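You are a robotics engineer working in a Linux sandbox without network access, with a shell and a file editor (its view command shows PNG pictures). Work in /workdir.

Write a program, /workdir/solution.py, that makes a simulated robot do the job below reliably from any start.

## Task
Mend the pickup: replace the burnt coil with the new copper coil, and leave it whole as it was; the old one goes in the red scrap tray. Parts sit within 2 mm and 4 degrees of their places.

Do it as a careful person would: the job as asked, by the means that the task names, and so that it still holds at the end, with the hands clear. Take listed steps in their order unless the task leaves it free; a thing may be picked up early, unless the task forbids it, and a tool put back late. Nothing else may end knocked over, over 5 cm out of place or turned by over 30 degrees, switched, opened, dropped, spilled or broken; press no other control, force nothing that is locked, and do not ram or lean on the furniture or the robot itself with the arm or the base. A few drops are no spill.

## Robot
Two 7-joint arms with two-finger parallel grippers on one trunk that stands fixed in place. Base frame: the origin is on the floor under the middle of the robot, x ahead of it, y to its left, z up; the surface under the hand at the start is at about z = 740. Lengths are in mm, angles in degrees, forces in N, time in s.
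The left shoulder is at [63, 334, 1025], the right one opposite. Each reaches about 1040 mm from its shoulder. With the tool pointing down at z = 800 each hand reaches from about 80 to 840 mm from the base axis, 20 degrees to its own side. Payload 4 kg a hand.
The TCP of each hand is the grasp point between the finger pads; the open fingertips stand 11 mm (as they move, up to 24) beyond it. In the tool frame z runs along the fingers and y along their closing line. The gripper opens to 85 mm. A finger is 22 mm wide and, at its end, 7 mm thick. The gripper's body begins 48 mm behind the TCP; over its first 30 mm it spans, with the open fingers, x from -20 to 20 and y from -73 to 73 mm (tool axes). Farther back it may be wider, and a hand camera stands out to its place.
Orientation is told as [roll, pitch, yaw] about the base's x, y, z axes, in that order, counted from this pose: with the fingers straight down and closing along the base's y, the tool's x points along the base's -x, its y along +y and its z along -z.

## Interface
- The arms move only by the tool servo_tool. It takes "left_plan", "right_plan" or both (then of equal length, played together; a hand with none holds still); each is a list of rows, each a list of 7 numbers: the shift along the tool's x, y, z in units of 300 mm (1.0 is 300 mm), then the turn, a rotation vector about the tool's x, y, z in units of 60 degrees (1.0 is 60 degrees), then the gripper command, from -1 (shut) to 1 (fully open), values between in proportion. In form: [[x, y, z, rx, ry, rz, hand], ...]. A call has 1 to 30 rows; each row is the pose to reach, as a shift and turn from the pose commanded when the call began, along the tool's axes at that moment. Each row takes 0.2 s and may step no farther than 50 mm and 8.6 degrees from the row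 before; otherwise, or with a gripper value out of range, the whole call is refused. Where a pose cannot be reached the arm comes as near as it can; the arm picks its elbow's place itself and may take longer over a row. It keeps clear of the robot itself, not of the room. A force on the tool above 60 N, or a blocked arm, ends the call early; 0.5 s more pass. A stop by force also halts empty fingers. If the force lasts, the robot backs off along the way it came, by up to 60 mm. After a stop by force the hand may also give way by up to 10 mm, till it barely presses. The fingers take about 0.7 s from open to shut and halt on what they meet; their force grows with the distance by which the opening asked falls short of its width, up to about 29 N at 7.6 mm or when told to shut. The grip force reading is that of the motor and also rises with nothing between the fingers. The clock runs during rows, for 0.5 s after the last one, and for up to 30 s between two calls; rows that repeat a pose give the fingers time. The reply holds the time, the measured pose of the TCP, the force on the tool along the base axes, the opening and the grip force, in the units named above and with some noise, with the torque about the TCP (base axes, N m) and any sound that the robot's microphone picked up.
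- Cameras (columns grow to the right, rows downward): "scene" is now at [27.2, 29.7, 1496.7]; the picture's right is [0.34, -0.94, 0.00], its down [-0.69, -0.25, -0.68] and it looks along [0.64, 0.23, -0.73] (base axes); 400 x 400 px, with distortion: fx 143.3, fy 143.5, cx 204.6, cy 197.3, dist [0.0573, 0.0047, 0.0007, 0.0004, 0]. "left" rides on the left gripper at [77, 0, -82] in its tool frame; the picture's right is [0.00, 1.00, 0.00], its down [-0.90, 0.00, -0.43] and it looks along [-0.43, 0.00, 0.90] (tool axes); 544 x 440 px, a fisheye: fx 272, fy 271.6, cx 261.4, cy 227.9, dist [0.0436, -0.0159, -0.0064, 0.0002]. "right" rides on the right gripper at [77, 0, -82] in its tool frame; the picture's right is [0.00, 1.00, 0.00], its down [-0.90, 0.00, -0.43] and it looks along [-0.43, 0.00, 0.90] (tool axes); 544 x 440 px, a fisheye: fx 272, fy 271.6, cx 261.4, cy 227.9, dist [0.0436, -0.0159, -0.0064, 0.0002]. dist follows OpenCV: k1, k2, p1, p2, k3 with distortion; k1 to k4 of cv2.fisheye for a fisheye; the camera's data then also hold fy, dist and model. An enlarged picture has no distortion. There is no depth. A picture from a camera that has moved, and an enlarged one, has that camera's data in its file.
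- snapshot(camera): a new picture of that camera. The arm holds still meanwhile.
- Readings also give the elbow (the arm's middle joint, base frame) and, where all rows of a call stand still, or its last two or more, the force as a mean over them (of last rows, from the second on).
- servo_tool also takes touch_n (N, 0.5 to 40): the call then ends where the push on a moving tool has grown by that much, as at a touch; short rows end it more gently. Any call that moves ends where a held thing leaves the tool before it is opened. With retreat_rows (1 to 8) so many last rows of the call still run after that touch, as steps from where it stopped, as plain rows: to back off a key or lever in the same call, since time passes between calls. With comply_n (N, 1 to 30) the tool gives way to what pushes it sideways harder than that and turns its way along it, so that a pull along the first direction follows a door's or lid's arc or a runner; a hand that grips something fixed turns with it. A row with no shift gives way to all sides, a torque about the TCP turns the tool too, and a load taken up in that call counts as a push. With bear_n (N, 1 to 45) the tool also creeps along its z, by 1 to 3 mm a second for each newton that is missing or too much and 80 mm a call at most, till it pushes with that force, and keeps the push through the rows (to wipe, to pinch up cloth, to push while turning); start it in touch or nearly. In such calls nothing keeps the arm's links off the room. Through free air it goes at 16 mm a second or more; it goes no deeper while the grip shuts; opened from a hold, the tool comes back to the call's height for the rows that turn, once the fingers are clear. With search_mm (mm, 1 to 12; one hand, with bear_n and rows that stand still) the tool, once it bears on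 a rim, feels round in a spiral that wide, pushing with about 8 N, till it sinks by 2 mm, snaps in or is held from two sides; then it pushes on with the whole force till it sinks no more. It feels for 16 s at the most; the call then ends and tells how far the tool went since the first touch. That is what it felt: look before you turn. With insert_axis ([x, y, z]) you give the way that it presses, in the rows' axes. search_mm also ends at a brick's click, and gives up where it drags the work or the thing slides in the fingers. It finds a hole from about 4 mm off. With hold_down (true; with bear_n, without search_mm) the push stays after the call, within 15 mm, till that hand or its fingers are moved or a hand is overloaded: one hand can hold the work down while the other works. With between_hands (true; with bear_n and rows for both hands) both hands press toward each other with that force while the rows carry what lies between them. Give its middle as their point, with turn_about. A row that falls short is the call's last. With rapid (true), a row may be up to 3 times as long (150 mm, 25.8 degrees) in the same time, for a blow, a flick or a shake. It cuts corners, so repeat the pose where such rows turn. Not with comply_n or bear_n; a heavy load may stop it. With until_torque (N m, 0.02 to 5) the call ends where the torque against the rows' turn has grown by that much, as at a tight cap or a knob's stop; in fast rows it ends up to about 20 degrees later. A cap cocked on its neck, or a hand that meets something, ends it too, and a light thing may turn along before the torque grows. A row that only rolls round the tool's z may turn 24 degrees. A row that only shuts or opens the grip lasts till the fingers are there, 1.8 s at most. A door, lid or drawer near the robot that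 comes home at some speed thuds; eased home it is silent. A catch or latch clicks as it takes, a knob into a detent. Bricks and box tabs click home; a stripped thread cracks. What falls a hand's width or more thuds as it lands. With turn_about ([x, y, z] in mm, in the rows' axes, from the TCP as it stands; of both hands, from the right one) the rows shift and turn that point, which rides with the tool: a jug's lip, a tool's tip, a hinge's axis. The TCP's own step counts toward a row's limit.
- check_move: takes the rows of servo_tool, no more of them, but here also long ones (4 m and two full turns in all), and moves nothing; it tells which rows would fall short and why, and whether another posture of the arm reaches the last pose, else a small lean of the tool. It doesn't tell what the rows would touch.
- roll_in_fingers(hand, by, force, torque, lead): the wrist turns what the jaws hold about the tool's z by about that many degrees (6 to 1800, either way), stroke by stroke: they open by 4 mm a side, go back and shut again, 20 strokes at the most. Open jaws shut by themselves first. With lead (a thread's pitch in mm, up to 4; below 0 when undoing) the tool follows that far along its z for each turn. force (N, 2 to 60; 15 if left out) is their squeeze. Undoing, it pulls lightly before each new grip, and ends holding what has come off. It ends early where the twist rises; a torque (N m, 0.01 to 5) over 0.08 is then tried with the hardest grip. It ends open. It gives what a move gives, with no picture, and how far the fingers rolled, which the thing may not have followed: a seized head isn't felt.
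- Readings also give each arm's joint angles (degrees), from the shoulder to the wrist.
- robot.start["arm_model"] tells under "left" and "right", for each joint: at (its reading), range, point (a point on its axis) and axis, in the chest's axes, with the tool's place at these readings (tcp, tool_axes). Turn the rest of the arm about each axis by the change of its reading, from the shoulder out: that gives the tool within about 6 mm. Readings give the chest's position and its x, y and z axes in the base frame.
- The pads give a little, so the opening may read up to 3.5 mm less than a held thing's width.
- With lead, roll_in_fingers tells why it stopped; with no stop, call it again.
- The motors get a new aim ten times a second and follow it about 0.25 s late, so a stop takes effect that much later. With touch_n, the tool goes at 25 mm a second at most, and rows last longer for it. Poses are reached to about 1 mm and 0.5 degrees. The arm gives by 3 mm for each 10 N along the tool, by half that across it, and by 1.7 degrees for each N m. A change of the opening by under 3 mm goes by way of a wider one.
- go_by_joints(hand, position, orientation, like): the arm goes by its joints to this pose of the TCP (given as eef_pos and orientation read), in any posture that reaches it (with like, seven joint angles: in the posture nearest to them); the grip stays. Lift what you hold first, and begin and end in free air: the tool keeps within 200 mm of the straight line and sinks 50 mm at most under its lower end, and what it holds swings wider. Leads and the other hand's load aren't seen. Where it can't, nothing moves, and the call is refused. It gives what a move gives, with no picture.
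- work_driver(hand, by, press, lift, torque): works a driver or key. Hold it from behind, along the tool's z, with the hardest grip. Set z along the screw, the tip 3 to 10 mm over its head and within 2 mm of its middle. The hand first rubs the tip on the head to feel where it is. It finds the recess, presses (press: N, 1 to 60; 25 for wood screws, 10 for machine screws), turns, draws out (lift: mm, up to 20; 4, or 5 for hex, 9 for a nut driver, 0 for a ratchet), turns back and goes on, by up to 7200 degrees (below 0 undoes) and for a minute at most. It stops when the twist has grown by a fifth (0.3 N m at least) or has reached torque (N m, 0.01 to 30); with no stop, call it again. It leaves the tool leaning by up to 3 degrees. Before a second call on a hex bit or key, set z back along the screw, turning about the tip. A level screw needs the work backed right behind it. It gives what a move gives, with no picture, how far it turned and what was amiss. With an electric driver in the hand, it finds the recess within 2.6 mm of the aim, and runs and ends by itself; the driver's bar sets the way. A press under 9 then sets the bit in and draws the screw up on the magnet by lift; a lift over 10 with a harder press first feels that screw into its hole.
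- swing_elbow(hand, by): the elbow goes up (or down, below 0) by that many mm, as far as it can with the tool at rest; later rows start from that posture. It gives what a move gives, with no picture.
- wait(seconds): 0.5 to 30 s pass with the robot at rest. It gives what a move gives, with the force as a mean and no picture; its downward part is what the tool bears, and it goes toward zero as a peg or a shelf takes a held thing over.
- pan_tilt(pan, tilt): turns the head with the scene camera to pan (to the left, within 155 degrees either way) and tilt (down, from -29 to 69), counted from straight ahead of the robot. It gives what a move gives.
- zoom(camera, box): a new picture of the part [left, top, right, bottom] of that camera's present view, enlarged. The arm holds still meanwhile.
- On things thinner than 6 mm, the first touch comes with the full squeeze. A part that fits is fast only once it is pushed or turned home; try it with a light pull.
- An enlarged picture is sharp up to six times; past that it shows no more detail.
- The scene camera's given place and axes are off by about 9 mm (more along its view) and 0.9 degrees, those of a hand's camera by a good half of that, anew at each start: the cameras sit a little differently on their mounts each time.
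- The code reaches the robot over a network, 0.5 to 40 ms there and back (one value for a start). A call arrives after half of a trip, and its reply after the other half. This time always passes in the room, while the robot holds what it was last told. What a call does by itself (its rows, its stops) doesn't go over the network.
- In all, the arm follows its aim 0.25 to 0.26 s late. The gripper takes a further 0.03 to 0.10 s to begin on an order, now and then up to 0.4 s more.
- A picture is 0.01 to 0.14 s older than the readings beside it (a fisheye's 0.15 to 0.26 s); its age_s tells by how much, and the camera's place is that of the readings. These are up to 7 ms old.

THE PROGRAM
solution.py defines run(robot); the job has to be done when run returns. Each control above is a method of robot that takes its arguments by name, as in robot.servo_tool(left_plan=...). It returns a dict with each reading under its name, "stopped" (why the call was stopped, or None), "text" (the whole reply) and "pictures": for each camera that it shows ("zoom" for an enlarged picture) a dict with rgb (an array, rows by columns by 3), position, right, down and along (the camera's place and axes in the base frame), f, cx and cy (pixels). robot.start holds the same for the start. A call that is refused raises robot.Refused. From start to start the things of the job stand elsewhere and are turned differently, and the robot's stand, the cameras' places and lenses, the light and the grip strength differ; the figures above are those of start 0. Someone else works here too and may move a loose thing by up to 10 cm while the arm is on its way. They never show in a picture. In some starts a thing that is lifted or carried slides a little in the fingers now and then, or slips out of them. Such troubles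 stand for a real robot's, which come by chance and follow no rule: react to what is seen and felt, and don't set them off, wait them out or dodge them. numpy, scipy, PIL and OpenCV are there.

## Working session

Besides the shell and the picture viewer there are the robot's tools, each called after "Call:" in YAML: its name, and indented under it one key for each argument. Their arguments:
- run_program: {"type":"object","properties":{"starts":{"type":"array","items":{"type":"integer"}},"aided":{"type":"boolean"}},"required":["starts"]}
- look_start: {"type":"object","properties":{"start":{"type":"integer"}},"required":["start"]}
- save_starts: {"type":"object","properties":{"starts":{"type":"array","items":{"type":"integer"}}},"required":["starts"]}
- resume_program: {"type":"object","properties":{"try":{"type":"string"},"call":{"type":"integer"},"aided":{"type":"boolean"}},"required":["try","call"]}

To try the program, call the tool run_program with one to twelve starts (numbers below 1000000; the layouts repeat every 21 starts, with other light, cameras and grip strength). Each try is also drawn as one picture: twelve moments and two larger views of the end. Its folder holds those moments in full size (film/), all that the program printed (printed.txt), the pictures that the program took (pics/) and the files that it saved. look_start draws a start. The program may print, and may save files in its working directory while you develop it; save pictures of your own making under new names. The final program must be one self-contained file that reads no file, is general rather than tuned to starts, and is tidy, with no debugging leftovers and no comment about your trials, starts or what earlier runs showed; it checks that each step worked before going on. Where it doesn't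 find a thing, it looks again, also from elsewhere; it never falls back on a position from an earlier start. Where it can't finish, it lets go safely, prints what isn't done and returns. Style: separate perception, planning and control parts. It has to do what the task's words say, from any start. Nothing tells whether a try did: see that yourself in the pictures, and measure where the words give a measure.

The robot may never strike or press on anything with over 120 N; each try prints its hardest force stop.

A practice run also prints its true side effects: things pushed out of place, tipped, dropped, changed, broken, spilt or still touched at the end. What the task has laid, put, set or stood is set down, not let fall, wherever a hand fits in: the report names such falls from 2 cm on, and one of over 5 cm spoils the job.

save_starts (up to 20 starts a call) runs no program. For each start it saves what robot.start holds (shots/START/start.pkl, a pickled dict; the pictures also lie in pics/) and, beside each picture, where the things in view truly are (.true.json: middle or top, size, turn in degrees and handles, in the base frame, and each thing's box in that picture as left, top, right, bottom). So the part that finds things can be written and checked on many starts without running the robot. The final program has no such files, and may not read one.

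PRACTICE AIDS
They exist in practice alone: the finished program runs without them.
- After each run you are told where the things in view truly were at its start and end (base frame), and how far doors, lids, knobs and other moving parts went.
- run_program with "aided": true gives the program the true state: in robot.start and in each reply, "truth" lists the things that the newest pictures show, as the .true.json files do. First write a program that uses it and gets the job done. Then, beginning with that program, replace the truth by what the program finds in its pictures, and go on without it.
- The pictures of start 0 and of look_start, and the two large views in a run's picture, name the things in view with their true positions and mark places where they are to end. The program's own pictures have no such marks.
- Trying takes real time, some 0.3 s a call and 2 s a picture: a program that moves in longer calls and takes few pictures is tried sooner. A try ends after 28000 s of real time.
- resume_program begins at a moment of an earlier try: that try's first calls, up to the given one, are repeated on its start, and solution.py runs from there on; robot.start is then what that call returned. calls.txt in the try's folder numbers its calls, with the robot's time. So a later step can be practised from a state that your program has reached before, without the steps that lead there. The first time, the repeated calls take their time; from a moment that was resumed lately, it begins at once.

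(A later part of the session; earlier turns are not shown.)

View /tmp/m.png

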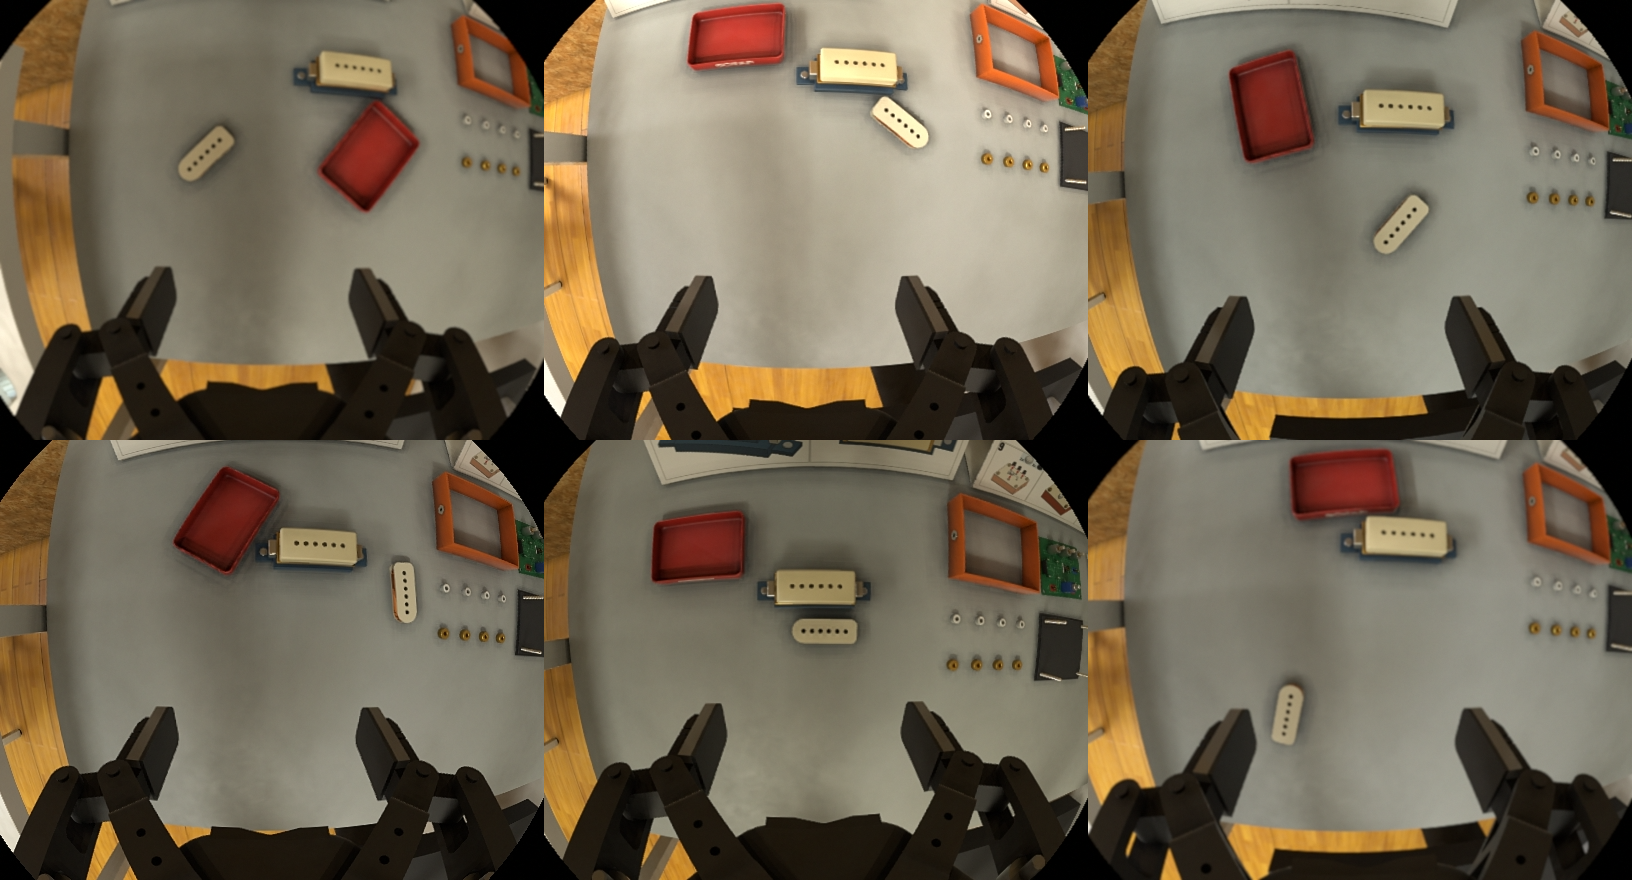

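```bash
cd /workdir; cat > dev/geo.py <<'EOF'
import numpy as np, cv2, pickle, itertools
from scipy.spatial.transform import Rotation as Rot
from scipy.optimize import least_squares
from scipy.ndimage import map_coordinates
np.set_printoptions(precision=2, suppress=True, linewidth=200)
def pose(R,t):
    T=np.eye(4); T[:3,:3]=R; T[:3,3]=t; return T
def tw(v): return pose(Rot.from_rotvec(np.radians(v[3:6])).as_matrix(), v[:3])
def rep(s):
    R=np.column_stack([s['right'],s['down'],s['along']]); return pose(Rot.from_matrix(R).as_matrix(), s['position'])
def proj(s,M,P,fs=1):
    T=np.linalg.inv(rep(s)@M); Q=P@T[:3,:3].T+T[:3,3]
    return Q[:,:2]/Q[:,2:]*s['f']*fs+[s['cx'],s['cy']]
def holes(s):
    g=cv2.GaussianBlur(s['rgb'].astype(np.float32).mean(2),(0,0),1)
    bg=cv2.morphologyEx(g,cv2.MORPH_CLOSE,cv2.getStructuringElement(cv2.MORPH_ELLIPSE,(41,41)))
    m=(g<0.7*bg).astype(np.uint8)
    C=[]
    for c in cv2.findContours(m,cv2.RETR_LIST,cv2.CHAIN_APPROX_NONE)[0]:
        h=cv2.convexHull(c)
        if 100<cv2.contourArea(h)<1200 and len(h)>5:
            e=cv2.fitEllipse(h)
            if min(e[1])/max(e[1])>0.5: C.append(e)
    P=np.array([e[0] for e in C]); best=None
    for i,j in itertools.combinations(range(len(P)),2):
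        L=np.linalg.norm(P[i]-P[j])
        if L<100: continue
        E=P[i]+np.linspace(0,1,6)[:,None]*(P[j]-P[i]); D=np.linalg.norm(E[:,None]-P[None],axis=2)
        sc=D.min(1).max()/L
        if best is None or sc<best[0]: best=(sc,D.argmin(1))
    out=[]
    for k in best[1]:
        (x,y),(a,b),an=C[k]; t=np.linspace(0,2*np.pi,48,endpoint=False); an=np.radians(an)
        d=np.c_[a/2*np.cos(t),b/2*np.sin(t)]@np.array([[np.cos(an),np.sin(an)],[-np.sin(an),np.cos(an)]]); n=d/np.linalg.norm(d,axis=1)[:,None]
        o=np.arange(-2.5,2.51,.1); Q=(d+[x,y])[:,None]+n[:,None]*o[None,:,None]
        pr=map_coordinates(g,[Q[...,1],Q[...,0]],order=3); k=np.gradient(pr,axis=1).argmax(1)
        e=cv2.fitEllipse(Q[np.arange(48),k].astype(np.float32)); out.append([*e[0],max(e[1])])
    return np.array(out)
def calib(S,P0,freef=True,pitch=None):
    H=[]
    for s in S:
        h=holes(s); e=proj(s,np.eye(4),P0+np.array([[0,25,0],[0,-25,0]]))
        if (h[-1,:2]-h[0,:2])@(e[1]-e[0])<0: h=h[::-1]
        H.append(h)
    def res(x):
        k=(np.arange(6)-2.5)*(pitch or x[10]); a=np.radians(x[9]); P=x[6:9]+k[:,None]*[np.cos(a),np.sin(a),0]
        return np.concatenate([(proj(s,tw(x),P,1+x[11]/100*freef)-h[:,:2]).ravel() for s,h in zip(S,H)])
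    r=least_squares(res,np.r_[np.zeros(6),P0,-90,10,0])
    return r.x, r.fun.std(), H
if __name__=='__main__':
    for st in (7,8,9,12,18,13):
        S=pickle.load(open(f'runs/007_start{st}/shots.pkl','rb'))
        P0=np.array([t for t in S[0]['truth'] if t['name']=='pickup cover'][0]['centre'])+[0,0,9]
        C=[s for s in S if s['tag'].startswith('cal') or s['tag']=='far cover']
        for ff in (1,0):
            x,sd,H=calib(C,P0,ff); print(st,x,round(sd,2))
        d=np.linalg.inv(rep(C[3])@tw(x))@np.r_[x[6:9],1]; print('   hole dia',H[3][2:4,2].mean()*d[2]/C[3]['f'], 'cam in tool', np.mean([(np.linalg.inv(pose(s['R'],s['tcp']))@rep(s))[:3,3] for s in C],0), np.std([(np.linalg.inv(pose(s['R'],s['tcp']))@rep(s))[:3,3] for s in C],0))
EOF
python3 dev/geo.py
```

```text
7 [  0.59   3.52  -8.08   0.03  -0.59  -0.29 755.58 200.93 788.98 -90.3   10.33  -0.37] 0.22
7 [  0.56   3.71  -8.74   0.09  -0.58  -0.28 755.58 200.93 789.02 -90.31  10.33   0.  ] 0.22
   hole dia 5.17408151626993 cam in tool [ 77.14  -0.42 -80.91] [0.8  0.74 0.29]
8 [ -0.29   0.07  -6.06  -0.03  -0.1   -0.06 755.64 251.08 788.38 -89.99  10.43   0.81] 0.34
8 [ -0.26  -0.33  -4.62  -0.17  -0.11  -0.08 755.64 251.08 788.28 -89.98  10.43   0.  ] 0.35
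   hole dia 5.38762641021252 cam in tool [ 77.16  -0.35 -81.04] [0.78 0.69 0.13]
9 [ -1.09  -6.52   7.49   0.01   0.4   -0.08 705.85 249.98 788.72 -89.97  10.4   -0.72] 0.26
9 [ -1.14  -6.18   6.25   0.14   0.42  -0.05 705.85 249.97 788.84 -89.99  10.4    0.  ] 0.27
   hole dia 5.35112050084783 cam in tool [ 77.35   0.   -80.93] [0.55 0.73 0.28]
12 [   7.77    4.24   86.47   -2.97   -7.85    4.03  698.7   243.07  810.69 -101.72    4.22  -47.41] 43.39
12 [   3.54   21.26   37.52    8.5    -1.47    4.59  698.8   242.43  816.48 -101.91    4.99    0.  ] 50.79
   hole dia 2.717280412000429 cam in tool [ 76.93   0.4  -81.17] [0.85 0.6  0.24]
18 [  32.46   66.34  -59.43    0.62  -17.57   17.01  595.72  293.38  909.11 -107.24   12.56  -56.45] 33.41
18 [  23.07  100.57 -103.66   15.44  -11.14   18.48  611.1   296.91  882.11 -109.99   10.04    0.  ] 35.67
   hole dia 5.694790194135786 cam in tool [ 79.04  -0.1  -80.2 ] [0.57 0.8  0.18]
13 [ -3.51   3.93  11.36  -0.72   0.32   0.01 706.26 249.22 788.39 -89.85  10.41  -0.93] 0.37
13 [ -3.59   4.4    9.91  -0.54   0.35   0.05 706.26 249.21 788.51 -89.89  10.4    0.  ] 0.4
   hole dia 5.24938641994948 cam in tool [ 77.16   0.33 -80.94] [0.74 0.93 0.34]
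```

```bash
cd /workdir; cat > dev/geo2.py <<'EOF'
import sys; sys.path.insert(0,'dev')
import geo
from geo import *
a=np.arcsin(.4305)
NOM=pose(np.column_stack([[0,1,0],[-np.cos(a),0,-np.sin(a)],[-np.sin(a),0,np.cos(a)]]),[77,0,-81])
orig=geo.rep
def rep2(s): return pose(s['R'],s['tcp'])@NOM
for st in (7,8,9,13):
    S=pickle.load(open(f'runs/007_start{st}/shots.pkl','rb'))
    P0=np.array([t for t in S[0]['truth'] if t['name']=='pickup cover'][0]['centre'])+[0,0,9]
    C=[s for s in S if s['tag'].startswith('cal') or s['tag']=='far cover']
    if st in (7,):
      for s in C: print('   ',orig(s)[:3,3]-rep2(s)[:3,3], np.degrees(Rot.from_matrix(orig(s)[:3,:3]@rep2(s)[:3,:3].T).as_rotvec()))
    geo.rep=rep2
    for ff in (1,0):
        x,sd,H=calib(C,P0,ff,10.4); print(st,x,round(sd,2))
S=pickle.load(open('runs/005_start0/shots.pkl','rb'))
C=[s for s in S if s['tag'].startswith('cover -')]
x,sd,H=calib(C,np.array([705,250,789.]),0,10.4); print(x,sd)
M=tw(x); dz=788.7-x[8]
def rect(s,c,yaw,z,sc=10,L=55,W=25):
    u,v=np.meshgrid(np.arange(-L,L,1/sc),np.arange(-W,W,1/sc)); a=np.radians(yaw)
    P=np.c_[c[0]+u.ravel()*np.cos(a)-v.ravel()*np.sin(a),c[1]+u.ravel()*np.sin(a)+v.ravel()*np.cos(a),np.full(u.size,z-dz)]
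    q=proj(s,M,P).reshape(*u.shape,2).astype(np.float32)
    im=cv2.convertScaleAbs(cv2.remap(s['rgb'][:,:,::-1].copy(),q[...,0],q[...,1],cv2.INTER_CUBIC),alpha=1.5)
    for k in range(-L,L,5):
        for j in range(-W,W,5): cv2.circle(im,((k+L)*sc,(j+W)*sc),2 if k%10==0 and j%10==0 else 1,(0,0,255) if k and j else (0,255,0),-1)
    return im
g=lambda t:[s for s in S if s['tag']==t][0]
cv2.imwrite('/tmp/m.png',np.vstack([rect(g('coil'),[624,269],96,754),rect(g('burnt'),[705,250],-90,784),rect(g('cover -90 830'),[705,250],-90,788.7)]))
EOF
python3 dev/geo2.py
```

```text
    [0.62 0.9  0.22] [-0.05 -0.01 -0.02]
    [ 0.43  0.92 -0.21] [-0.03 -0.02 -0.09]
    [ 0.78  1.19 -0.08] [-0.06  0.04  0.  ]
    [0.91 1.02 0.33] [-0.07  0.07 -0.07]
    [0.66 1.01 0.03] [-0.05 -0.02 -0.05]
    [ 0.98  0.68 -0.25] [-0.03  0.08  0.  ]
    [0.59 0.86 0.13] [-0.01  0.03  0.  ]
7 [  0.02   3.83 -10.17   0.05  -0.4   -0.3  754.88 200.07 789.39 -90.22   9.86   0.3 ] 0.27
7 [  0.04   3.67  -9.64  -0.01  -0.41  -0.31 754.88 200.07 789.36 -90.21  10.     0.  ] 0.27
8 [   -0.52    -0.39    -4.49    -0.29    -0.03     0.05   755.08   249.99   788.78   -90.06 -1113.39    -0.1 ] 0.34
8 [ -0.52  -0.34  -4.66  -0.28  -0.03   0.06 755.08 249.99 788.79 -90.06  10.     0.  ] 0.34
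9 [ -0.49  -5.32   5.53   0.35   0.16   0.1  704.86 249.96 789.57 -90.21  10.     0.01] 0.29
9 [ -0.49  -5.32   5.54   0.35   0.16   0.1  704.86 249.96 789.56 -90.21  10.     0.  ] 0.29
13 [ -3.36   5.01   9.8   -0.49   0.23   0.18 704.88 249.97 789.35 -90.08  10.    -0.21] 0.5
13 [ -3.38   5.11   9.47  -0.45   0.24   0.19 704.87 249.97 789.38 -90.08  10.     0.  ] 0.5
[  7.74  -2.41  20.53   0.35  -2.22   4.59 705.   250.02 771.8  -95.33  10.     0.  ] 0.4070989515530577
```

View /tmp/m.png

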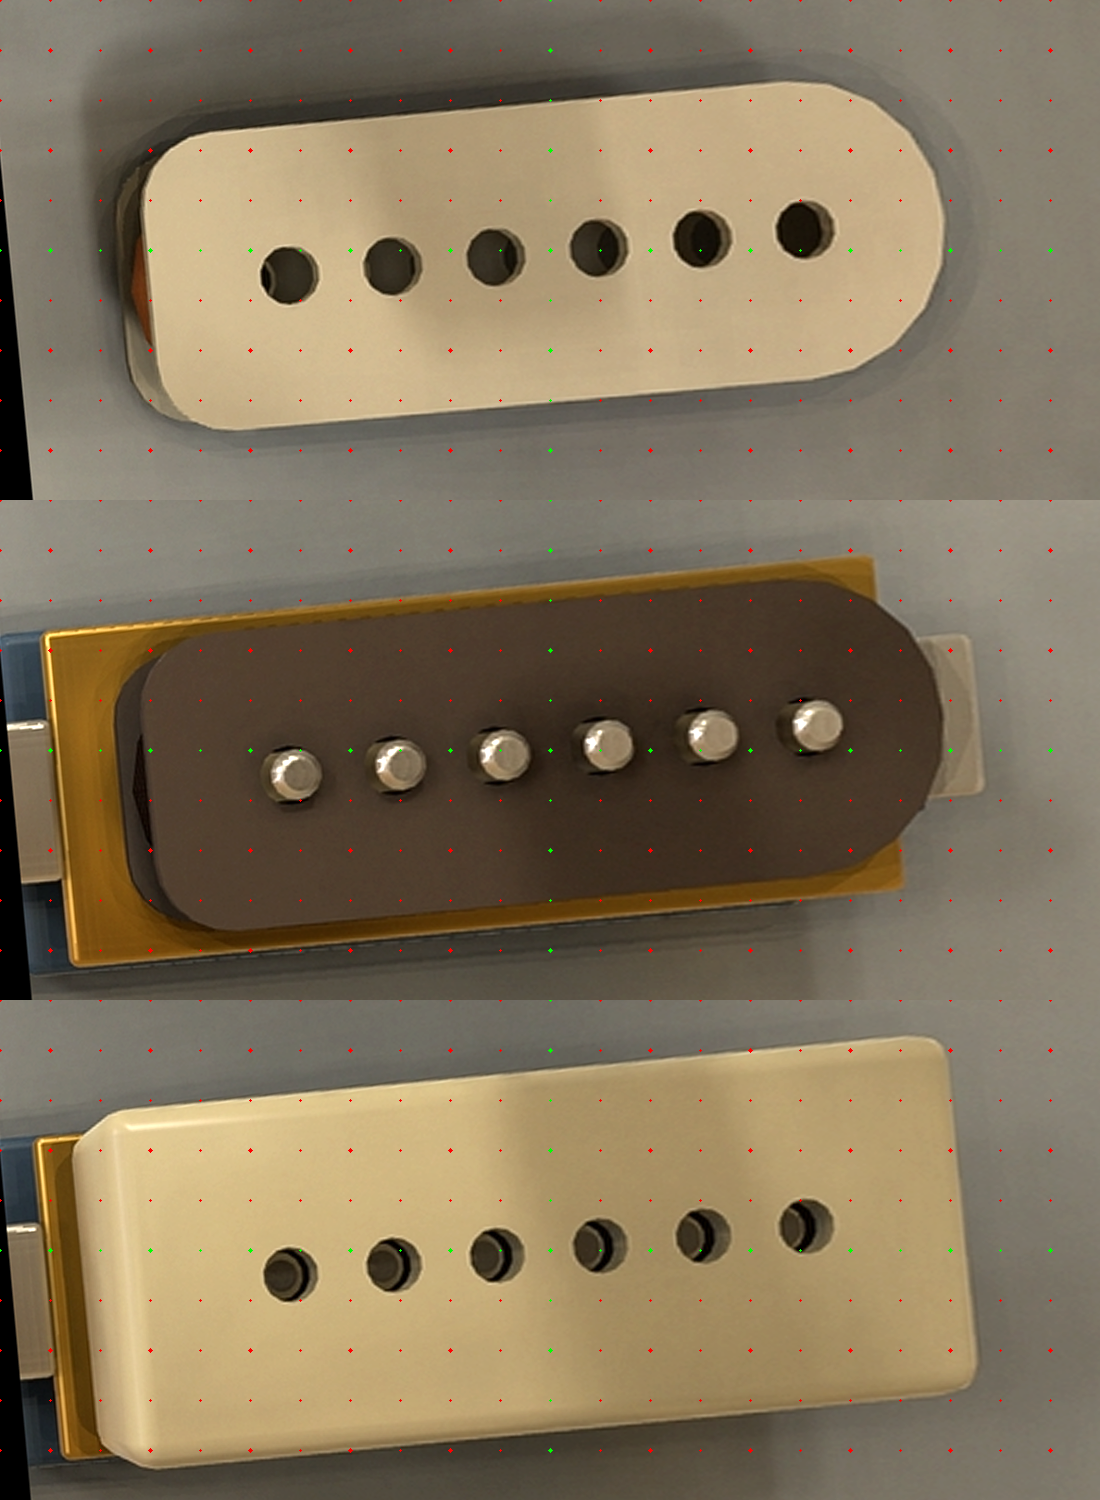

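```bash
cd /workdir; mkdir -p src; cat > src/a_geometry.py <<'EOF'
"""Mend a guitar pickup with the left arm.

The cover is pulled off and put by, the burnt coil is laid in the scrap tray, the copper coil is
slid over the six pole pins the same way round as the old one, and the cover is snapped back on.

Lengths are in mm, angles in degrees, forces in N. Poses are 4 x 4 matrices in the base frame.
A part's frame lies in the middle of its top face: x along it (to a coil's round end), z up.
"""
from dataclasses import dataclass
from itertools import product

import cv2
import numpy as np
from scipy.ndimage import maximum_filter
from scipy.optimize import least_squares
from scipy.spatial import cKDTree
from scipy.spatial.transform import Rotation

# ----------------------------------------------------------------------------------------------
# Geometry
# ----------------------------------------------------------------------------------------------

UP = np.array([0.0, 0.0, 1.0])
FINGERS_DOWN = np.diag([-1.0, 1.0, -1.0, 1.0])
inverse = np.linalg.inv
norm = np.linalg.norm


def frame(x=0.0, y=0.0, z=0.0, rx=0.0, ry=0.0, rz=0.0):
    """The pose with this origin and this rotation vector."""
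    pose = np.eye(4)
    pose[:3, :3] = Rotation.from_rotvec([rx, ry, rz], degrees=True).as_matrix()
    pose[:3, 3] = x, y, z
    return pose


def turn_of(pose):
    return Rotation.from_matrix(pose[:3, :3]).as_rotvec(degrees=True)


def yaw_of(pose):
    return np.degrees(np.arctan2(pose[1, 0], pose[0, 0]))


def tilt_of(pose):
    return np.degrees(np.arccos(np.clip(pose[2, 2], -1, 1)))


def levelled(pose):
    return frame(*pose[:3, 3], rz=yaw_of(pose))


def raised(pose, by):
    return frame(z=by) @ pose


def at_height(pose, z):
    return raised(pose, z - pose[2, 3])


def turned(pose, rotation, about):
    """The pose after a turn (rotation vector, base axes) about a point."""
    return frame(*about, *rotation) @ frame(*-about) @ pose


def apply(pose, points):
    return np.asarray(points, float) @ pose[:3, :3].T + pose[:3, 3]


def unit(vectors):
    return vectors / np.maximum(norm(vectors, axis=-1, keepdims=True), 1e-9)


def wrapped(angle):
    return (angle + 180) % 360 - 180


def apart(first, second):
    """Distance and angle between two poses."""
    change = inverse(first) @ second
    return norm(change[:3, 3]), norm(turn_of(change))


# ----------------------------------------------------------------------------------------------
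# The things of the job
# ----------------------------------------------------------------------------------------------

PIN_PITCH = 10.4
PIN_ROW = (np.arange(6) - 2.5) * PIN_PITCH


class Part:
    """A block with rounded corners, and the points and normals of the edges of its top face."""

    def __init__(self, name, size, corners, fillet=0.0, hole=0.0):
        self.name, self.fillet, self.hole = name, fillet, hole
        self.length, self.width, self.height = size
        self.symmetric = corners[0] == corners[1]
        outline = self._outline(corners)
        rims = self._rims() if hole else []
        edges = np.array(outline + rims)
        self.points = np.pad(edges[:, :2], ((0, 0), (0, 1)))
        self.normals = np.pad(edges[:, 2:], ((0, 0), (0, 1)))
        self.on_hole = np.arange(len(edges)) >= len(outline)

    def _outline(self, corners):
        half_x, half_y, spacing = self.length / 2, self.width / 2, self.length / 40
        edges = []
        for (end, radius), side in product(zip((-1, 1), corners), (-1, 1)):
            corner_x, corner_y = half_x - radius, half_y - radius
            quarter = [(x, half_y, 0, 1) for x in np.arange(spacing / 2, corner_x, spacing)]
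            quarter += [(half_x, y, 1, 0) for y in np.arange(spacing / 2, corner_y, spacing)]
            for angle in np.arange(spacing / radius / 3, np.pi / 2, spacing / radius / 1.5):
                c, s = np.cos(angle), np.sin(angle)
                quarter.append((corner_x + radius * c, corner_y + radius * s, c, s))
            edges += [(end * x, side * y, end * nx, side * ny) for x, y, nx, ny in quarter]
        return edges

    def _rims(self):
        angles = np.linspace(0, 2 * np.pi, 16, endpoint=False)
        return [(x + self.hole / 2 * c, self.hole / 2 * s, -c, -s)
                for x in PIN_ROW for c, s in zip(np.cos(angles), np.sin(angles))]

    def corners(self):
        return np.array(list(product((-self.length / 2, self.length / 2),
                                     (-self.width / 2, self.width / 2), (-self.height, 0))))

    def contour(self, eye):
        """The edge points, with those of the outline moved to the silhouette seen from eye."""
        centres = self.points - self.fillet * (self.normals + UP)
        away = np.sum((centres - eye) * self.normals, axis=1, keepdims=True)
        grazed = centres + self.fillet * unit(abs(eye[2]) * self.normals + away * UP)
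        silhouette = np.where(away > 0, grazed, self.points - self.height * UP)
        return np.where(self.on_hole[:, None], self.points, silhouette)


COVER = Part("cover", (86.6, 36.6, 19.2), (2.5, 2.5), fillet=2.0, hole=5.4)
NEW_COIL = Part("copper coil", (79.4, 30.0, 14.0), (8.0, 15.0), hole=5.8)
OLD_COIL = Part("burnt coil", (79.4, 30.0, 14.0), (8.0, 15.0))
TRAY = Part("scrap tray", (125.0, 85.0, 22.0), (8.0, 8.0))

EOF
cat > src/b_perception.py <<'EOF'

# ----------------------------------------------------------------------------------------------
# Perception
# ----------------------------------------------------------------------------------------------

NOMINAL_MOUNT = frame(77, 0, -81, ry=-25.5) @ frame(rz=90)
MOUNT_SPREAD = np.array([4, 4, 8, 0.5, 0.5, 0.5])

# How far a fit may take a part from its first guess: x, y, z and the turns about them.
FLAT = np.array([30, 30, 0.001, 0.001, 0.001, 20])
LEVEL = np.array([30, 30, 30, 0.001, 0.001, 20])
FREE = np.array([30, 30, 30, 10, 10, 20])
GRIPPED = np.array([10, 1, 10, 0.5, 10, 1])


class View:
    """A picture of the hand camera, with the pose of the tool that carried it."""

    def __init__(self, picture, tool, mount):
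        self.image = cv2.GaussianBlur(np.asarray(picture["rgb"], np.float32), (0, 0), 0.8)
        self.focal = np.array([picture["f"], picture.get("fy", picture["f"])], float)
        self.centre = np.array([picture["cx"], picture["cy"]], float)
        self.tool, self.mount = tool, mount
        self.fisheye = picture.get("model") == "fisheye"
        if self.fisheye:
            self.angles = np.linspace(0, 1.3, 400)
            self.radii = self.angles * np.polyval([*picture["dist"][::-1], 1], self.angles ** 2)

    @property
    def camera(self):
        return self.tool @ self.mount

    def pixels_of(self, local):
        """Where points given in the camera's frame lie in the picture."""
        if self.fisheye:
            angle = np.arctan2(norm(local[..., :2], axis=-1), local[..., 2])
            plane = unit(local[..., :2]) * np.interp(angle, self.angles, self.radii)[..., None]
        else:
            plane = local[..., :2] / np.maximum(local[..., 2:], 1.0)
        return plane * self.focal + self.centre

    def project(self, points):
        return self.pixels_of(apply(inverse(self.camera), points))

    def rays(self, pixels):
        plane = (np.asarray(pixels, float) - self.centre) / self.focal
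        if self.fisheye:
            angle = np.interp(norm(plane, axis=-1), self.radii, self.angles)
            plane = unit(plane) * np.tan(angle)[..., None]
        local = np.concatenate([plane, np.ones_like(plane[..., :1])], axis=-1)
        return unit(local) @ self.camera[:3, :3].T

    def on_plane(self, pixels, z):
        rays, eye = self.rays(pixels), self.camera[:3, 3]
        return eye + rays * (z - eye[2]) / np.minimum(rays[..., 2:], -0.05)

    def scale_at(self, point):
        """Pixels to a millimetre."""
        return self.focal[0] / norm(point - self.camera[:3, 3])

    def shows(self, pixels, margin=2):
        size = np.array(self.image.shape[1::-1])
        return np.all((pixels >= margin) & (pixels < size - 1 - margin), axis=-1)

    def sample(self, pixels, image=None):
        """The picture's values at a list or a grid of pixels."""
        grid = np.float32(pixels if pixels.ndim == 3 else pixels[None])
        values = cv2.remap(self.image if image is None else image, grid, None, cv2.INTER_CUBIC,
                           borderMode=cv2.BORDER_REPLICATE)
        return values if pixels.ndim == 3 else values[0]


@dataclass
class Edges:
    """Points of a part, and the edges found for them in a picture."""
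    points: np.ndarray
    pixels: np.ndarray
    normals: np.ndarray
    found: np.ndarray

    def misses(self, view, part_in_camera):
        drawn = view.pixels_of(apply(part_in_camera, self.points))
        return np.sum((drawn - self.pixels) * self.normals, axis=1) * self.found


@dataclass
class Sighting:
    """A part's pose, and the shares of its outline and holes that the picture bears out."""
    pose: np.ndarray
    outline: float
    holes: float

    @property
    def score(self):
        return self.outline + self.holes

    @property
    def sure(self):
        return self.outline > 0.55 and self.holes > 0.55


def draw_part(view, part, pose):
    """A part's contour points, with their pixels and their normals in the picture."""
    points = part.contour((inverse(pose) @ view.camera)[:3, 3])
    pixels = view.project(apply(pose, points))
    along = unit(view.project(apply(pose, points + 0.1 * np.cross(UP, part.normals))) - pixels)
    return points, pixels, along[:, ::-1] * [-1, 1]


def find_edges(view, part, pose, reach):
    """Look across each edge of a part, up to reach pixels either way, for a step in the picture."""
    points, pixels, normals = draw_part(view, part, pose)
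    offsets = np.arange(-np.ceil(reach) - 1, np.ceil(reach) + 1.1, 0.5)
    profile = view.sample(pixels[:, None] + normals[:, None] * offsets[:, None])
    slope, offsets = profile[:, 2:] - profile[:, :-2], offsets[1:-1]
    step = np.where(part.on_hole[:, None], -slope.mean(axis=2), norm(slope, axis=2) / np.sqrt(3))
    before, middle, after = step[:, :-2], step[:, 1:-1], step[:, 2:]
    peaks = np.where((middle >= before) & (middle > after) & (middle > 1.5), middle, 0)
    best = np.arange(len(points)), np.argmax(peaks * np.exp(-(offsets[1:-1] / reach) ** 2), axis=1)
    bend = np.minimum(before[best] - 2 * middle[best] + after[best], -1e-6)
    shift = offsets[1:-1][best[1]] + 0.25 * np.clip((before[best] - after[best]) / bend, -1, 1)
    return Edges(points, pixels + normals * shift[:, None], normals,
                 (peaks[best] > 0) & view.shows(pixels))


def softened(misses, scale):
    """Misses made to count for little once they are well over scale."""
    return np.sign(misses) * np.sqrt(np.log1p((misses / scale) ** 2))


def fit_part(view, part, guess, spread, slack=2.0):
    """Draw a part onto its edges in a picture, from a guess that is within slack of them."""
    scale = view.scale_at(guess[:3, 3])
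    in_camera = inverse(view.camera) @ guess
    change = np.zeros(6)
    for reach in np.maximum(np.array([slack, slack / 2, slack / 4, 0.3]) * scale, 1.5):
        edges = find_edges(view, part, guess @ frame(*change * spread), reach)

        def errors(trial):
            misses = edges.misses(view, in_camera @ frame(*trial * spread))
            return np.r_[softened(misses, reach / 4), 2 * trial]

        change = least_squares(errors, change, x_scale="jac", max_nfev=12).x
    pose = guess @ frame(*change * spread)
    edges = find_edges(view, part, pose, max(0.6 * scale, 2.5))
    misses = edges.misses(view, inverse(view.camera) @ pose)
    met = edges.found & (abs(misses) < max(0.2 * scale, 0.8))
    return Sighting(pose, met[~part.on_hole].mean(), met[part.on_hole].mean() if part.hole else 1)


def fit_either_way(view, part, guess, spread, slack=2.0):
    """The better fit of a part as guessed or end for end."""
    turns = (0,) if part.symmetric else (0, 180)
    fits = [fit_part(view, part, guess @ frame(rz=turn), spread, slack) for turn in turns]
    return max(fits, key=lambda fit: fit.score)


def dark_spots(view, diameter):
    """Middles of the round dark spots of about this many pixels."""
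    shade = np.log(view.image.mean(axis=2) + 25)
    sigma = max(diameter / 3.3, 1.0)
    smooth = cv2.GaussianBlur(shade, (0, 0), sigma)
    xx, yy, xy = (cv2.Sobel(smooth, -1, dx, dy) / 4 for dx, dy in ((2, 0), (0, 2), (1, 1)))
    depth = sigma ** 2 * ((xx + yy) / 2 - np.hypot((xx - yy) / 2, xy))
    peaks = (depth == maximum_filter(depth, int(2 * sigma) * 2 + 1)) & (depth > 0.02)
    spots = []
    for row, column in np.argwhere(peaks[1:-1, 1:-1]) + 1:
        patch = depth[row - 1:row + 2, column - 1:column + 2]
        shifts = [(a - c) / min(2 * (a - 2 * b + c), -1e-9) for a, b, c in (patch[1], patch[:, 1])]
        spots.append(np.add((column, row), shifts))
    return np.reshape(spots, (-1, 2))


def hole_rows(view, z):
    """The pixels of each row of six evenly spaced holes that lies at about this height."""
    middle = view.on_plane(np.array(view.image.shape[1::-1]) / 2, z)
    spots = dark_spots(view, NEW_COIL.hole * view.scale_at(middle))
    if len(spots) < 6:
        return []
    places = view.on_plane(spots, z)
    tree, rows = cKDTree(places), {}
    for pair in tree.query_pairs(1.6 * PIN_PITCH):
        for row in (list(pair), list(pair[::-1])):
            while len(row) < 6:
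                step = places[row[-1]] - places[row[-2]]
                miss, following = tree.query(places[row[-1]] + step)
                if miss > 0.25 * norm(step):
                    break
                row.append(following)
            if len(row) == 6:
                rows[frozenset(row)] = spots[row]
    return list(rows.values())


def level_row(view, pixels):
    """The pose of a level row of holes; their known pitch tells how far off it is."""
    eye = view.camera[:3, 3]
    slope, middle = np.polyfit(PIN_ROW, view.on_plane(pixels, eye[2] - 1) - eye, 1)
    return frame(*eye + middle / norm(slope), rz=np.degrees(np.arctan2(slope[1], slope[0])))


def calibrate(views, poses):
    """The camera's mount and the cover's pose that agree best with several views of the cover."""
    edges = [find_edges(view, COVER, pose, 2.0) for view, pose in zip(views, poses)]
    guess = levelled(poses[-1])

    def unpack(trial):
        return NOMINAL_MOUNT @ frame(*trial[:6]), guess @ frame(*trial[6:9], rz=trial[9])

    def misses(trial):
        mount, cover = unpack(trial)
        return np.concatenate([found.misses(view, inverse(view.tool @ mount) @ cover)[found.found]
                               for view, found in zip(views, edges)])

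    solution = np.zeros(10)
    for scale in (100, 3, 0.8):
        solution = least_squares(
            lambda trial: np.r_[softened(misses(trial), scale), 3 * trial[:6] / MOUNT_SPREAD],
            solution).x
    return *unpack(solution), np.median(abs(misses(solution)))
EOF
cat > dev/t1.py <<'EOF'
import pickle,time,sys
exec(open('src/a_geometry.py').read()+open('src/b_perception.py').read())
np.set_printoptions(precision=2, suppress=True, linewidth=200)
def V(s,m=NOMINAL_MOUNT):
    T=np.eye(4); T[:3,:3]=s['R']; T[:3,3]=s['tcp']; return View(s,T,m)
def P(p): return np.r_[p[:3,3],turn_of(inverse(levelled(p))@p)[:2],yaw_of(p)]
if __name__=='__main__':
  print(NOMINAL_MOUNT)
  for st in (7,8,9,12,18,13):
    S=pickle.load(open(f'runs/007_start{st}/shots.pkl','rb')); t=time.time()
    T={t['name']:t for t in S[0]['truth']}
    print('==',st,T['pickup cover']['centre'],T['copper coil']['centre'],T['copper coil']['yaw'])
    v=V(S[0]); print(' survey',[P(level_row(v,r)) for r in hole_rows(v,770)])
    views=[];poses=[]
    for s in S:
        if s['tag'].startswith('cal') or s['tag']=='far cover':
            v=V(s); f=max([fit_part(v,COVER,level_row(v,r),FREE) for r in hole_rows(v,789)],key=lambda f:f.score)
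            views.append(v); poses.append(f.pose); print('(%.2f %.2f)'%(f.outline,f.holes),end='')
    m,c,e=calibrate(views,poses); d=inverse(NOMINAL_MOUNT)@m
    print('\n mount',d[:3,3],turn_of(d),'cover',P(c),e)
    print(' single', *[P(fit_part(V(s,m),COVER,c,FREE).pose)-P(c) for s in S if s['tag'] in('cal 2','cal 5')])
    for s in S:
        if 'coil' in s['tag']:
            v=V(s,m)
            for r in hole_rows(v,754):
                g=level_row(v,r)
                fs=[fit_part(v,p,g@frame(rz=a),FREE) for p,a in ((NEW_COIL,0),(NEW_COIL,180),(COVER,0))]
                print(' ',s['tag'],P(max(fs,key=lambda f:f.score).pose),['%.2f %.2f'%(f.outline,f.holes) for f in fs])
    print(time.time()-t)
EOF
python3 dev/t1.py
```

```text
[[  0.    -0.9   -0.43  77.  ]
 [  1.     0.     0.     0.  ]
 [  0.    -0.43   0.9  -81.  ]
 [  0.     0.     0.     1.  ]]
== 7 [755.0, 200.0, 780.0] [650.0, 383.0, 747.0] 133.0
 survey [array([756.43, 198.04, 780.62,   0.  ,   0.  ,  89.63]), array([653.51, 380.99, 743.11,   0.  ,   0.  , 132.36])]
(0.74 0.92)(0.85 0.91)(0.72 0.89)(0.83 0.99)(0.99 0.98)(0.77 0.86)(0.82 0.93)
 mount [ -0.2    3.02 -10.03] [-0.26 -0.32 -0.01] cover [754.88 200.01 789.55   0.     0.    89.52] 1.1397742913146511
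 single [-0.01 -0.14  0.04  0.2   0.48  0.09] [-0.01  0.34  0.59  0.1  -0.81 -0.03]
  far coil [650.19 381.79 756.69  -0.37  -0.2  132.29] ['0.62 0.64', '0.91 0.64', '0.44 0.98']
  coil [650.4  382.48 755.36   0.21  -0.13 132.3 ] ['0.67 0.83', '0.96 0.83', '0.54 0.59']
0.6948239803314209
== 8 [755.0, 250.0, 780.0] [695.0, 190.0, 747.0] -126.0
 survey [array([755.95, 249.98, 784.39,   0.  ,   0.  ,  90.03]), array([ 695.94,  189.86,  748.99,    0.  ,    0.  , -125.89])]
(0.77 0.91)(0.82 0.97)(0.91 0.97)(0.84 1.00)(0.97 1.00)(0.89 0.97)(0.72 1.00)
 mount [ 0.29  0.12 -5.37] [-0.19 -0.34  0.2 ] cover [754.99 250.07 789.52   0.     0.   -90.31] 0.9682419403773987
 single [ 0.   -0.13  0.33  0.31 -0.4  -0.04] [-0.01  0.29  0.47  0.08  0.43 -0.05]
  far coil [ 694.32  190.64  755.02    0.14   -0.31 -126.16] ['0.61 0.78', '0.84 0.79', '0.33 0.91']
  coil [ 694.77  190.39  754.76    0.31   -0.12 -126.06] ['0.57 0.91', '0.92 0.93', '0.60 0.52']
0.6565525531768799
== 9 [705.0, 250.0, 780.0] [572.0, 248.0, 747.0] 139.0
 survey [array([566.46, 249.74, 761.13,   0.  ,   0.  , 139.48]), array([699.9 , 250.78, 794.12,   0.  ,   0.  ,  89.85])]
(0.84 0.99)(0.63 0.99)(0.77 1.00)(0.84 1.00)(0.96 1.00)(0.82 0.98)(0.71 0.99)
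 mount [-0.46 -5.27  5.51] [0.35 0.14 0.12] cover [704.82 249.94 789.6    0.     0.   -90.24] 0.4654354161187118
 single [ 0.11 -0.06  0.38  0.07 -0.61 -0.02] [-0.01  0.31  0.38 -0.1   0.45 -0.09]
  far coil [572.09 249.02 755.49   7.8    1.01 139.46] ['0.58 0.69', '0.80 0.62', '0.32 0.88']
  coil [572.14 247.81 754.79   0.02   0.11 139.16] ['0.58 1.00', '0.97 1.00', '0.34 0.52']
0.6051325798034668
== 12 [705.0, 250.0, 780.0] [661.0, 126.0, 747.0] -175.0
 survey [array([708.05, 245.71, 783.62,   0.  ,   0.  ,  89.99]), array([ 664.34,  121.4 ,  749.72,    0.  ,    0.  , -174.61])]
(0.63 0.98)(0.86 0.98)(0.89 0.98)(0.82 1.00)(0.98 1.00)(0.88 0.98)(0.67 1.00)
 mount [-1.71  4.4  -5.82] [ 0.1  -0.56 -0.18] cover [704.94 249.99 789.29   0.     0.   -90.08] 0.6379989059157305
 single [-0.1  -0.19  0.43  0.3  -0.2  -0.03] [-0.07  0.4   0.36 -0.1   0.29 -0.03]
  far coil [ 661.19  125.93  754.98    0.09    0.22 -174.69] ['0.92 0.94', '0.63 0.94', '0.33 0.86']
  coil [ 661.59  125.33  754.77   -0.36   -0.26 -174.9 ] ['0.58 1.00', '0.97 1.00', '0.57 0.40']
0.7267887592315674
== 18 [655.0, 300.0, 780.0] [604.0, 288.0, 747.0] 89.0
 survey [array([658.97, 297.7 , 779.47,   0.  ,   0.  ,  90.18]), array([607.97, 285.46, 744.3 ,   0.  ,   0.  , -90.38])]
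(0.98 0.98)(0.77 0.98)(0.88 0.99)(0.83 1.00)(1.00 1.00)(0.97 0.99)(0.83 1.00)
 mount [-5.08  4.83 -7.21] [-0.17  0.36  0.47] cover [655.02 300.08 788.01   0.     0.    89.87] 28.129060822432056
 single [-0.02 -0.   -0.06 -0.26 -0.11  0.  ] [ 0.04  0.25  0.48  0.71 -0.15  0.04]
  far coil [653.97 299.72 787.47   1.42  -0.4   89.97] ['0.36 0.38', '0.34 0.39', '0.53 0.98']
  far coil [602.72 287.61 754.13  -1.56   1.14  89.29] ['0.63 0.96', '0.67 0.92', '0.53 0.62']
  coil [603.97 287.6  753.24   0.44   0.92  89.22] ['0.92 0.90', '0.53 0.91', '0.59 0.57']
0.8487393856048584
== 13 [705.0, 250.0, 780.0] [494.0, 388.0, 747.0] -14.0
 survey [array([503.81, 387.12, 761.56,   0.  ,   0.  , -13.63]), array([714.54, 248.67, 797.72,   0.  ,   0.  , -89.9 ])]
(0.81 0.79)(0.96 0.95)(0.72 0.99)(0.84 1.00)(1.00 0.99)(0.92 0.93)(0.74 0.99)
 mount [-3.22  5.05  9.67] [-0.45  0.15  0.26] cover [704.84 250.01 789.     0.     0.   -90.2 ] 0.7554387746411295
 single [-0.01  0.2   0.24  0.22 -0.45 -0.01] [ 0.03 -0.09  0.34 -0.64  0.47  0.01]
  far coil [490.93 391.16 745.34   2.79   4.18 -13.49] ['0.55 0.76', '0.64 0.85', '0.42 1.00']
  coil [493.86 388.61 754.09  -0.04   0.53 -13.87] ['0.85 0.90', '0.53 0.95', '0.54 0.47']
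0.6346573829650879
```

```bash
cd /workdir; python3 - <<'EOF'
import re
s=open('src/b_perception.py').read()
s=s.replace('''    edges = [find_edges(view, COVER, pose, 2.0) for view, pose in zip(views, poses)]
    guess = levelled(poses[-1])
''','''    guess = levelled(poses[-1])
    edges = [find_edges(view, COVER, facing(pose, yaw_of(guess)), 2.0)
             for view, pose in zip(views, poses)]
''')
open('src/b_perception.py','w').write(s)
s=open('src/a_geometry.py').read()
s=s.replace('''def apart(''','''def facing(pose, yaw):
    """The pose as it is or end for end, whichever points more nearly along yaw."""
    return pose if abs(wrapped(yaw_of(pose) - yaw)) <= 90 else pose @ frame(rz=180)


def apart(''')
open('src/a_geometry.py','w').write(s)
EOF
cat > dev/t2.py <<'EOF'
exec(open('dev/t1.py').read().split("if __name__")[0])
fe=find_edges
rows=[];hr=[];cr=[]
for st in (7,8,9,12,18,13):
    S=pickle.load(open(f'runs/007_start{st}/shots.pkl','rb'))
    views=[];poses=[]
    for s in S:
        if s['tag'].startswith('cal') or s['tag']=='far cover':
            v=V(s); f=max([fit_part(v,COVER,level_row(v,r),FREE) for r in hole_rows(v,789)],key=lambda f:f.score)
            views.append(v); poses.append(f.pose)
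    def find_edges(v,p,*a):
        e=fe(v,p,*a); e.found&=p.on_hole; return e
    m,c,e=calibrate(views,poses); print(st,P(c),e)
    for v in views:
        v.mount=m
        p=fit_part(v,COVER,c,FLAT,1).pose
        e=fe(v,COVER,p,4); r=-e.misses(v,inverse(v.camera)@p)
        out=v.project(apply(p,e.points+0.1*COVER.normals))-v.project(apply(p,e.points)); k=np.sum(out*e.normals,1)*10
        eye=(inverse(p)@v.camera)[:3,3]; ang=np.degrees(np.arctan2(np.sum((COVER.points-eye)*COVER.normals,1),eye[2]))
        kind=np.where(COVER.on_hole,3,np.where(abs(COVER.normals[:,1])==1,0,np.where(abs(COVER.normals[:,0])==1,1,2)))
        rows+=list(np.c_[kind,ang,r/k][e.found])
    s=[s for s in S if s['tag']=='coil'][0]; v=V(s,m); find_edges=fe
    p=max([fit_either_way(v,NEW_COIL,level_row(v,r),LEVEL) for r in hole_rows(v,754)],key=lambda f:f.score).pose
    def find_edges(v,p,*a):
        e=fe(v,p,*a); e.found&=p.on_hole; return e
    p=fit_part(v,NEW_COIL,p,LEVEL,1).pose; print('   coil',P(p), c[2,3]-p[2,3])
    e=fe(v,NEW_COIL,p,4); r=-e.misses(v,inverse(v.camera)@p)
    out=v.project(apply(p,e.points+0.1*NEW_COIL.normals))-v.project(apply(p,e.points)); k=np.sum(out*e.normals,1)*10
    cr.append(np.where(e.found&(e.points[:,2]>-1),r/k,np.nan))
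    find_edges=fe
rows=np.array(rows)
for k,n in enumerate(['side','end','corner','hole']):
    print(n,[(a,round(float(np.median(q)),2)) for a in range(-50,70,10) if len(q:=rows[(rows[:,0]==k)&(abs(rows[:,1]-a)<5),2])>10])
med=np.nanmedian(cr,0)
o=~NEW_COIL.on_hole
for p,m in list(zip(NEW_COIL.points[o],med[o])):
    if p[1]>0: print('(%.0f,%.0f):%.2f'%(p[0],p[1],m),end=' ')
print('\nholes',np.nanmedian(med[~o]))
EOF
python3 dev/t2.py 2>&1 | grep -v Warn
```

```text
7 [754.91 200.05 789.33   0.     0.    89.8 ] 0.3556497755186607
   coil [650.01 382.91 753.63   0.    -0.   132.5 ] 35.69884558696231
8 [755.1  249.99 788.77   0.     0.   -90.04] 0.24459302183895693
   coil [ 694.75  190.11  753.75    0.     -0.   -125.74] 35.0175809597589
9 [704.89 249.97 789.53   0.     0.   -90.16] 0.20930103359041452
   coil [571.91 247.94 754.14  -0.     0.   139.24] 35.390875718134225
12 [704.87 250.07 789.35   0.     0.    90.01] 0.2451920170550436
   coil [ 661.3   125.26  754.33   -0.     -0.   -174.81] 35.01843698621849
18 [655.04 300.03 788.74   0.     0.    90.17] 0.23644103138023126
   coil [604.   288.01 754.28   0.     0.    89.55] 34.460588334757745
13 [704.89 249.94 789.39   0.     0.    89.9 ] 0.4469778782540504
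   coil [493.78 388.57 753.87   0.     0.   -13.8 ] 35.52048297053841
side [(-20, -0.77), (-10, -0.23), (0, 0.16), (10, 0.09), (20, -0.12), (30, -0.14)]
end [(-20, -0.6), (-10, -0.3), (0, -0.0), (10, 0.0), (20, -0.13), (30, -0.27), (40, -0.33), (50, -0.57)]
corner [(-20, -0.67), (-10, -0.32), (0, -0.07), (10, -0.15), (20, -0.27), (30, -0.32), (40, -0.52), (50, -0.61)]
hole [(-40, 0.02), (-30, 0.02), (-20, 0.01), (-10, 0.06), (0, 0.02), (10, 0.01), (20, 0.02), (30, 0.01), (40, 0.03)]
(-1,15):0.04 (-3,15):0.03 (-5,15):0.04 (-7,15):0.03 (-9,15):0.03 (-11,15):0.03 (-13,15):0.03 (-15,15):0.04 (-17,15):0.03 (-19,15):0.05 (-21,15):0.04 (-23,15):0.03 (-25,15):0.04 (-27,15):0.02 (-29,15):0.03 (-31,15):0.02 (-40,1):0.38 (-40,3):0.39 (-40,5):0.36 (-40,7):0.39 (-40,8):0.38 (-39,9):0.40 (-39,10):0.46 (-38,11):0.50 (-38,12):0.42 (-37,13):0.45 (-36,14):0.29 (-34,15):0.20 (-33,15):0.09 (1,15):0.05 (3,15):0.04 (5,15):0.03 (7,15):0.05 (9,15):0.03 (11,15):0.05 (13,15):0.03 (15,15):0.03 (17,15):0.02 (19,15):0.02 (21,15):0.03 (23,15):0.00 (40,1):0.28 (40,2):0.18 (39,3):0.22 (39,5):0.35 (39,6):0.24 (38,7):0.21 (37,8):0.29 (37,9):0.30 (36,10):0.18 (35,11):0.17 (34,12):0.29 (33,13):0.13 (31,13):0.07 (30,14):0.12 (29,14):0.10 (28,15):-0.02 (26,15):-0.05 (25,15):0.00 
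holes 0.023857378404671562
```

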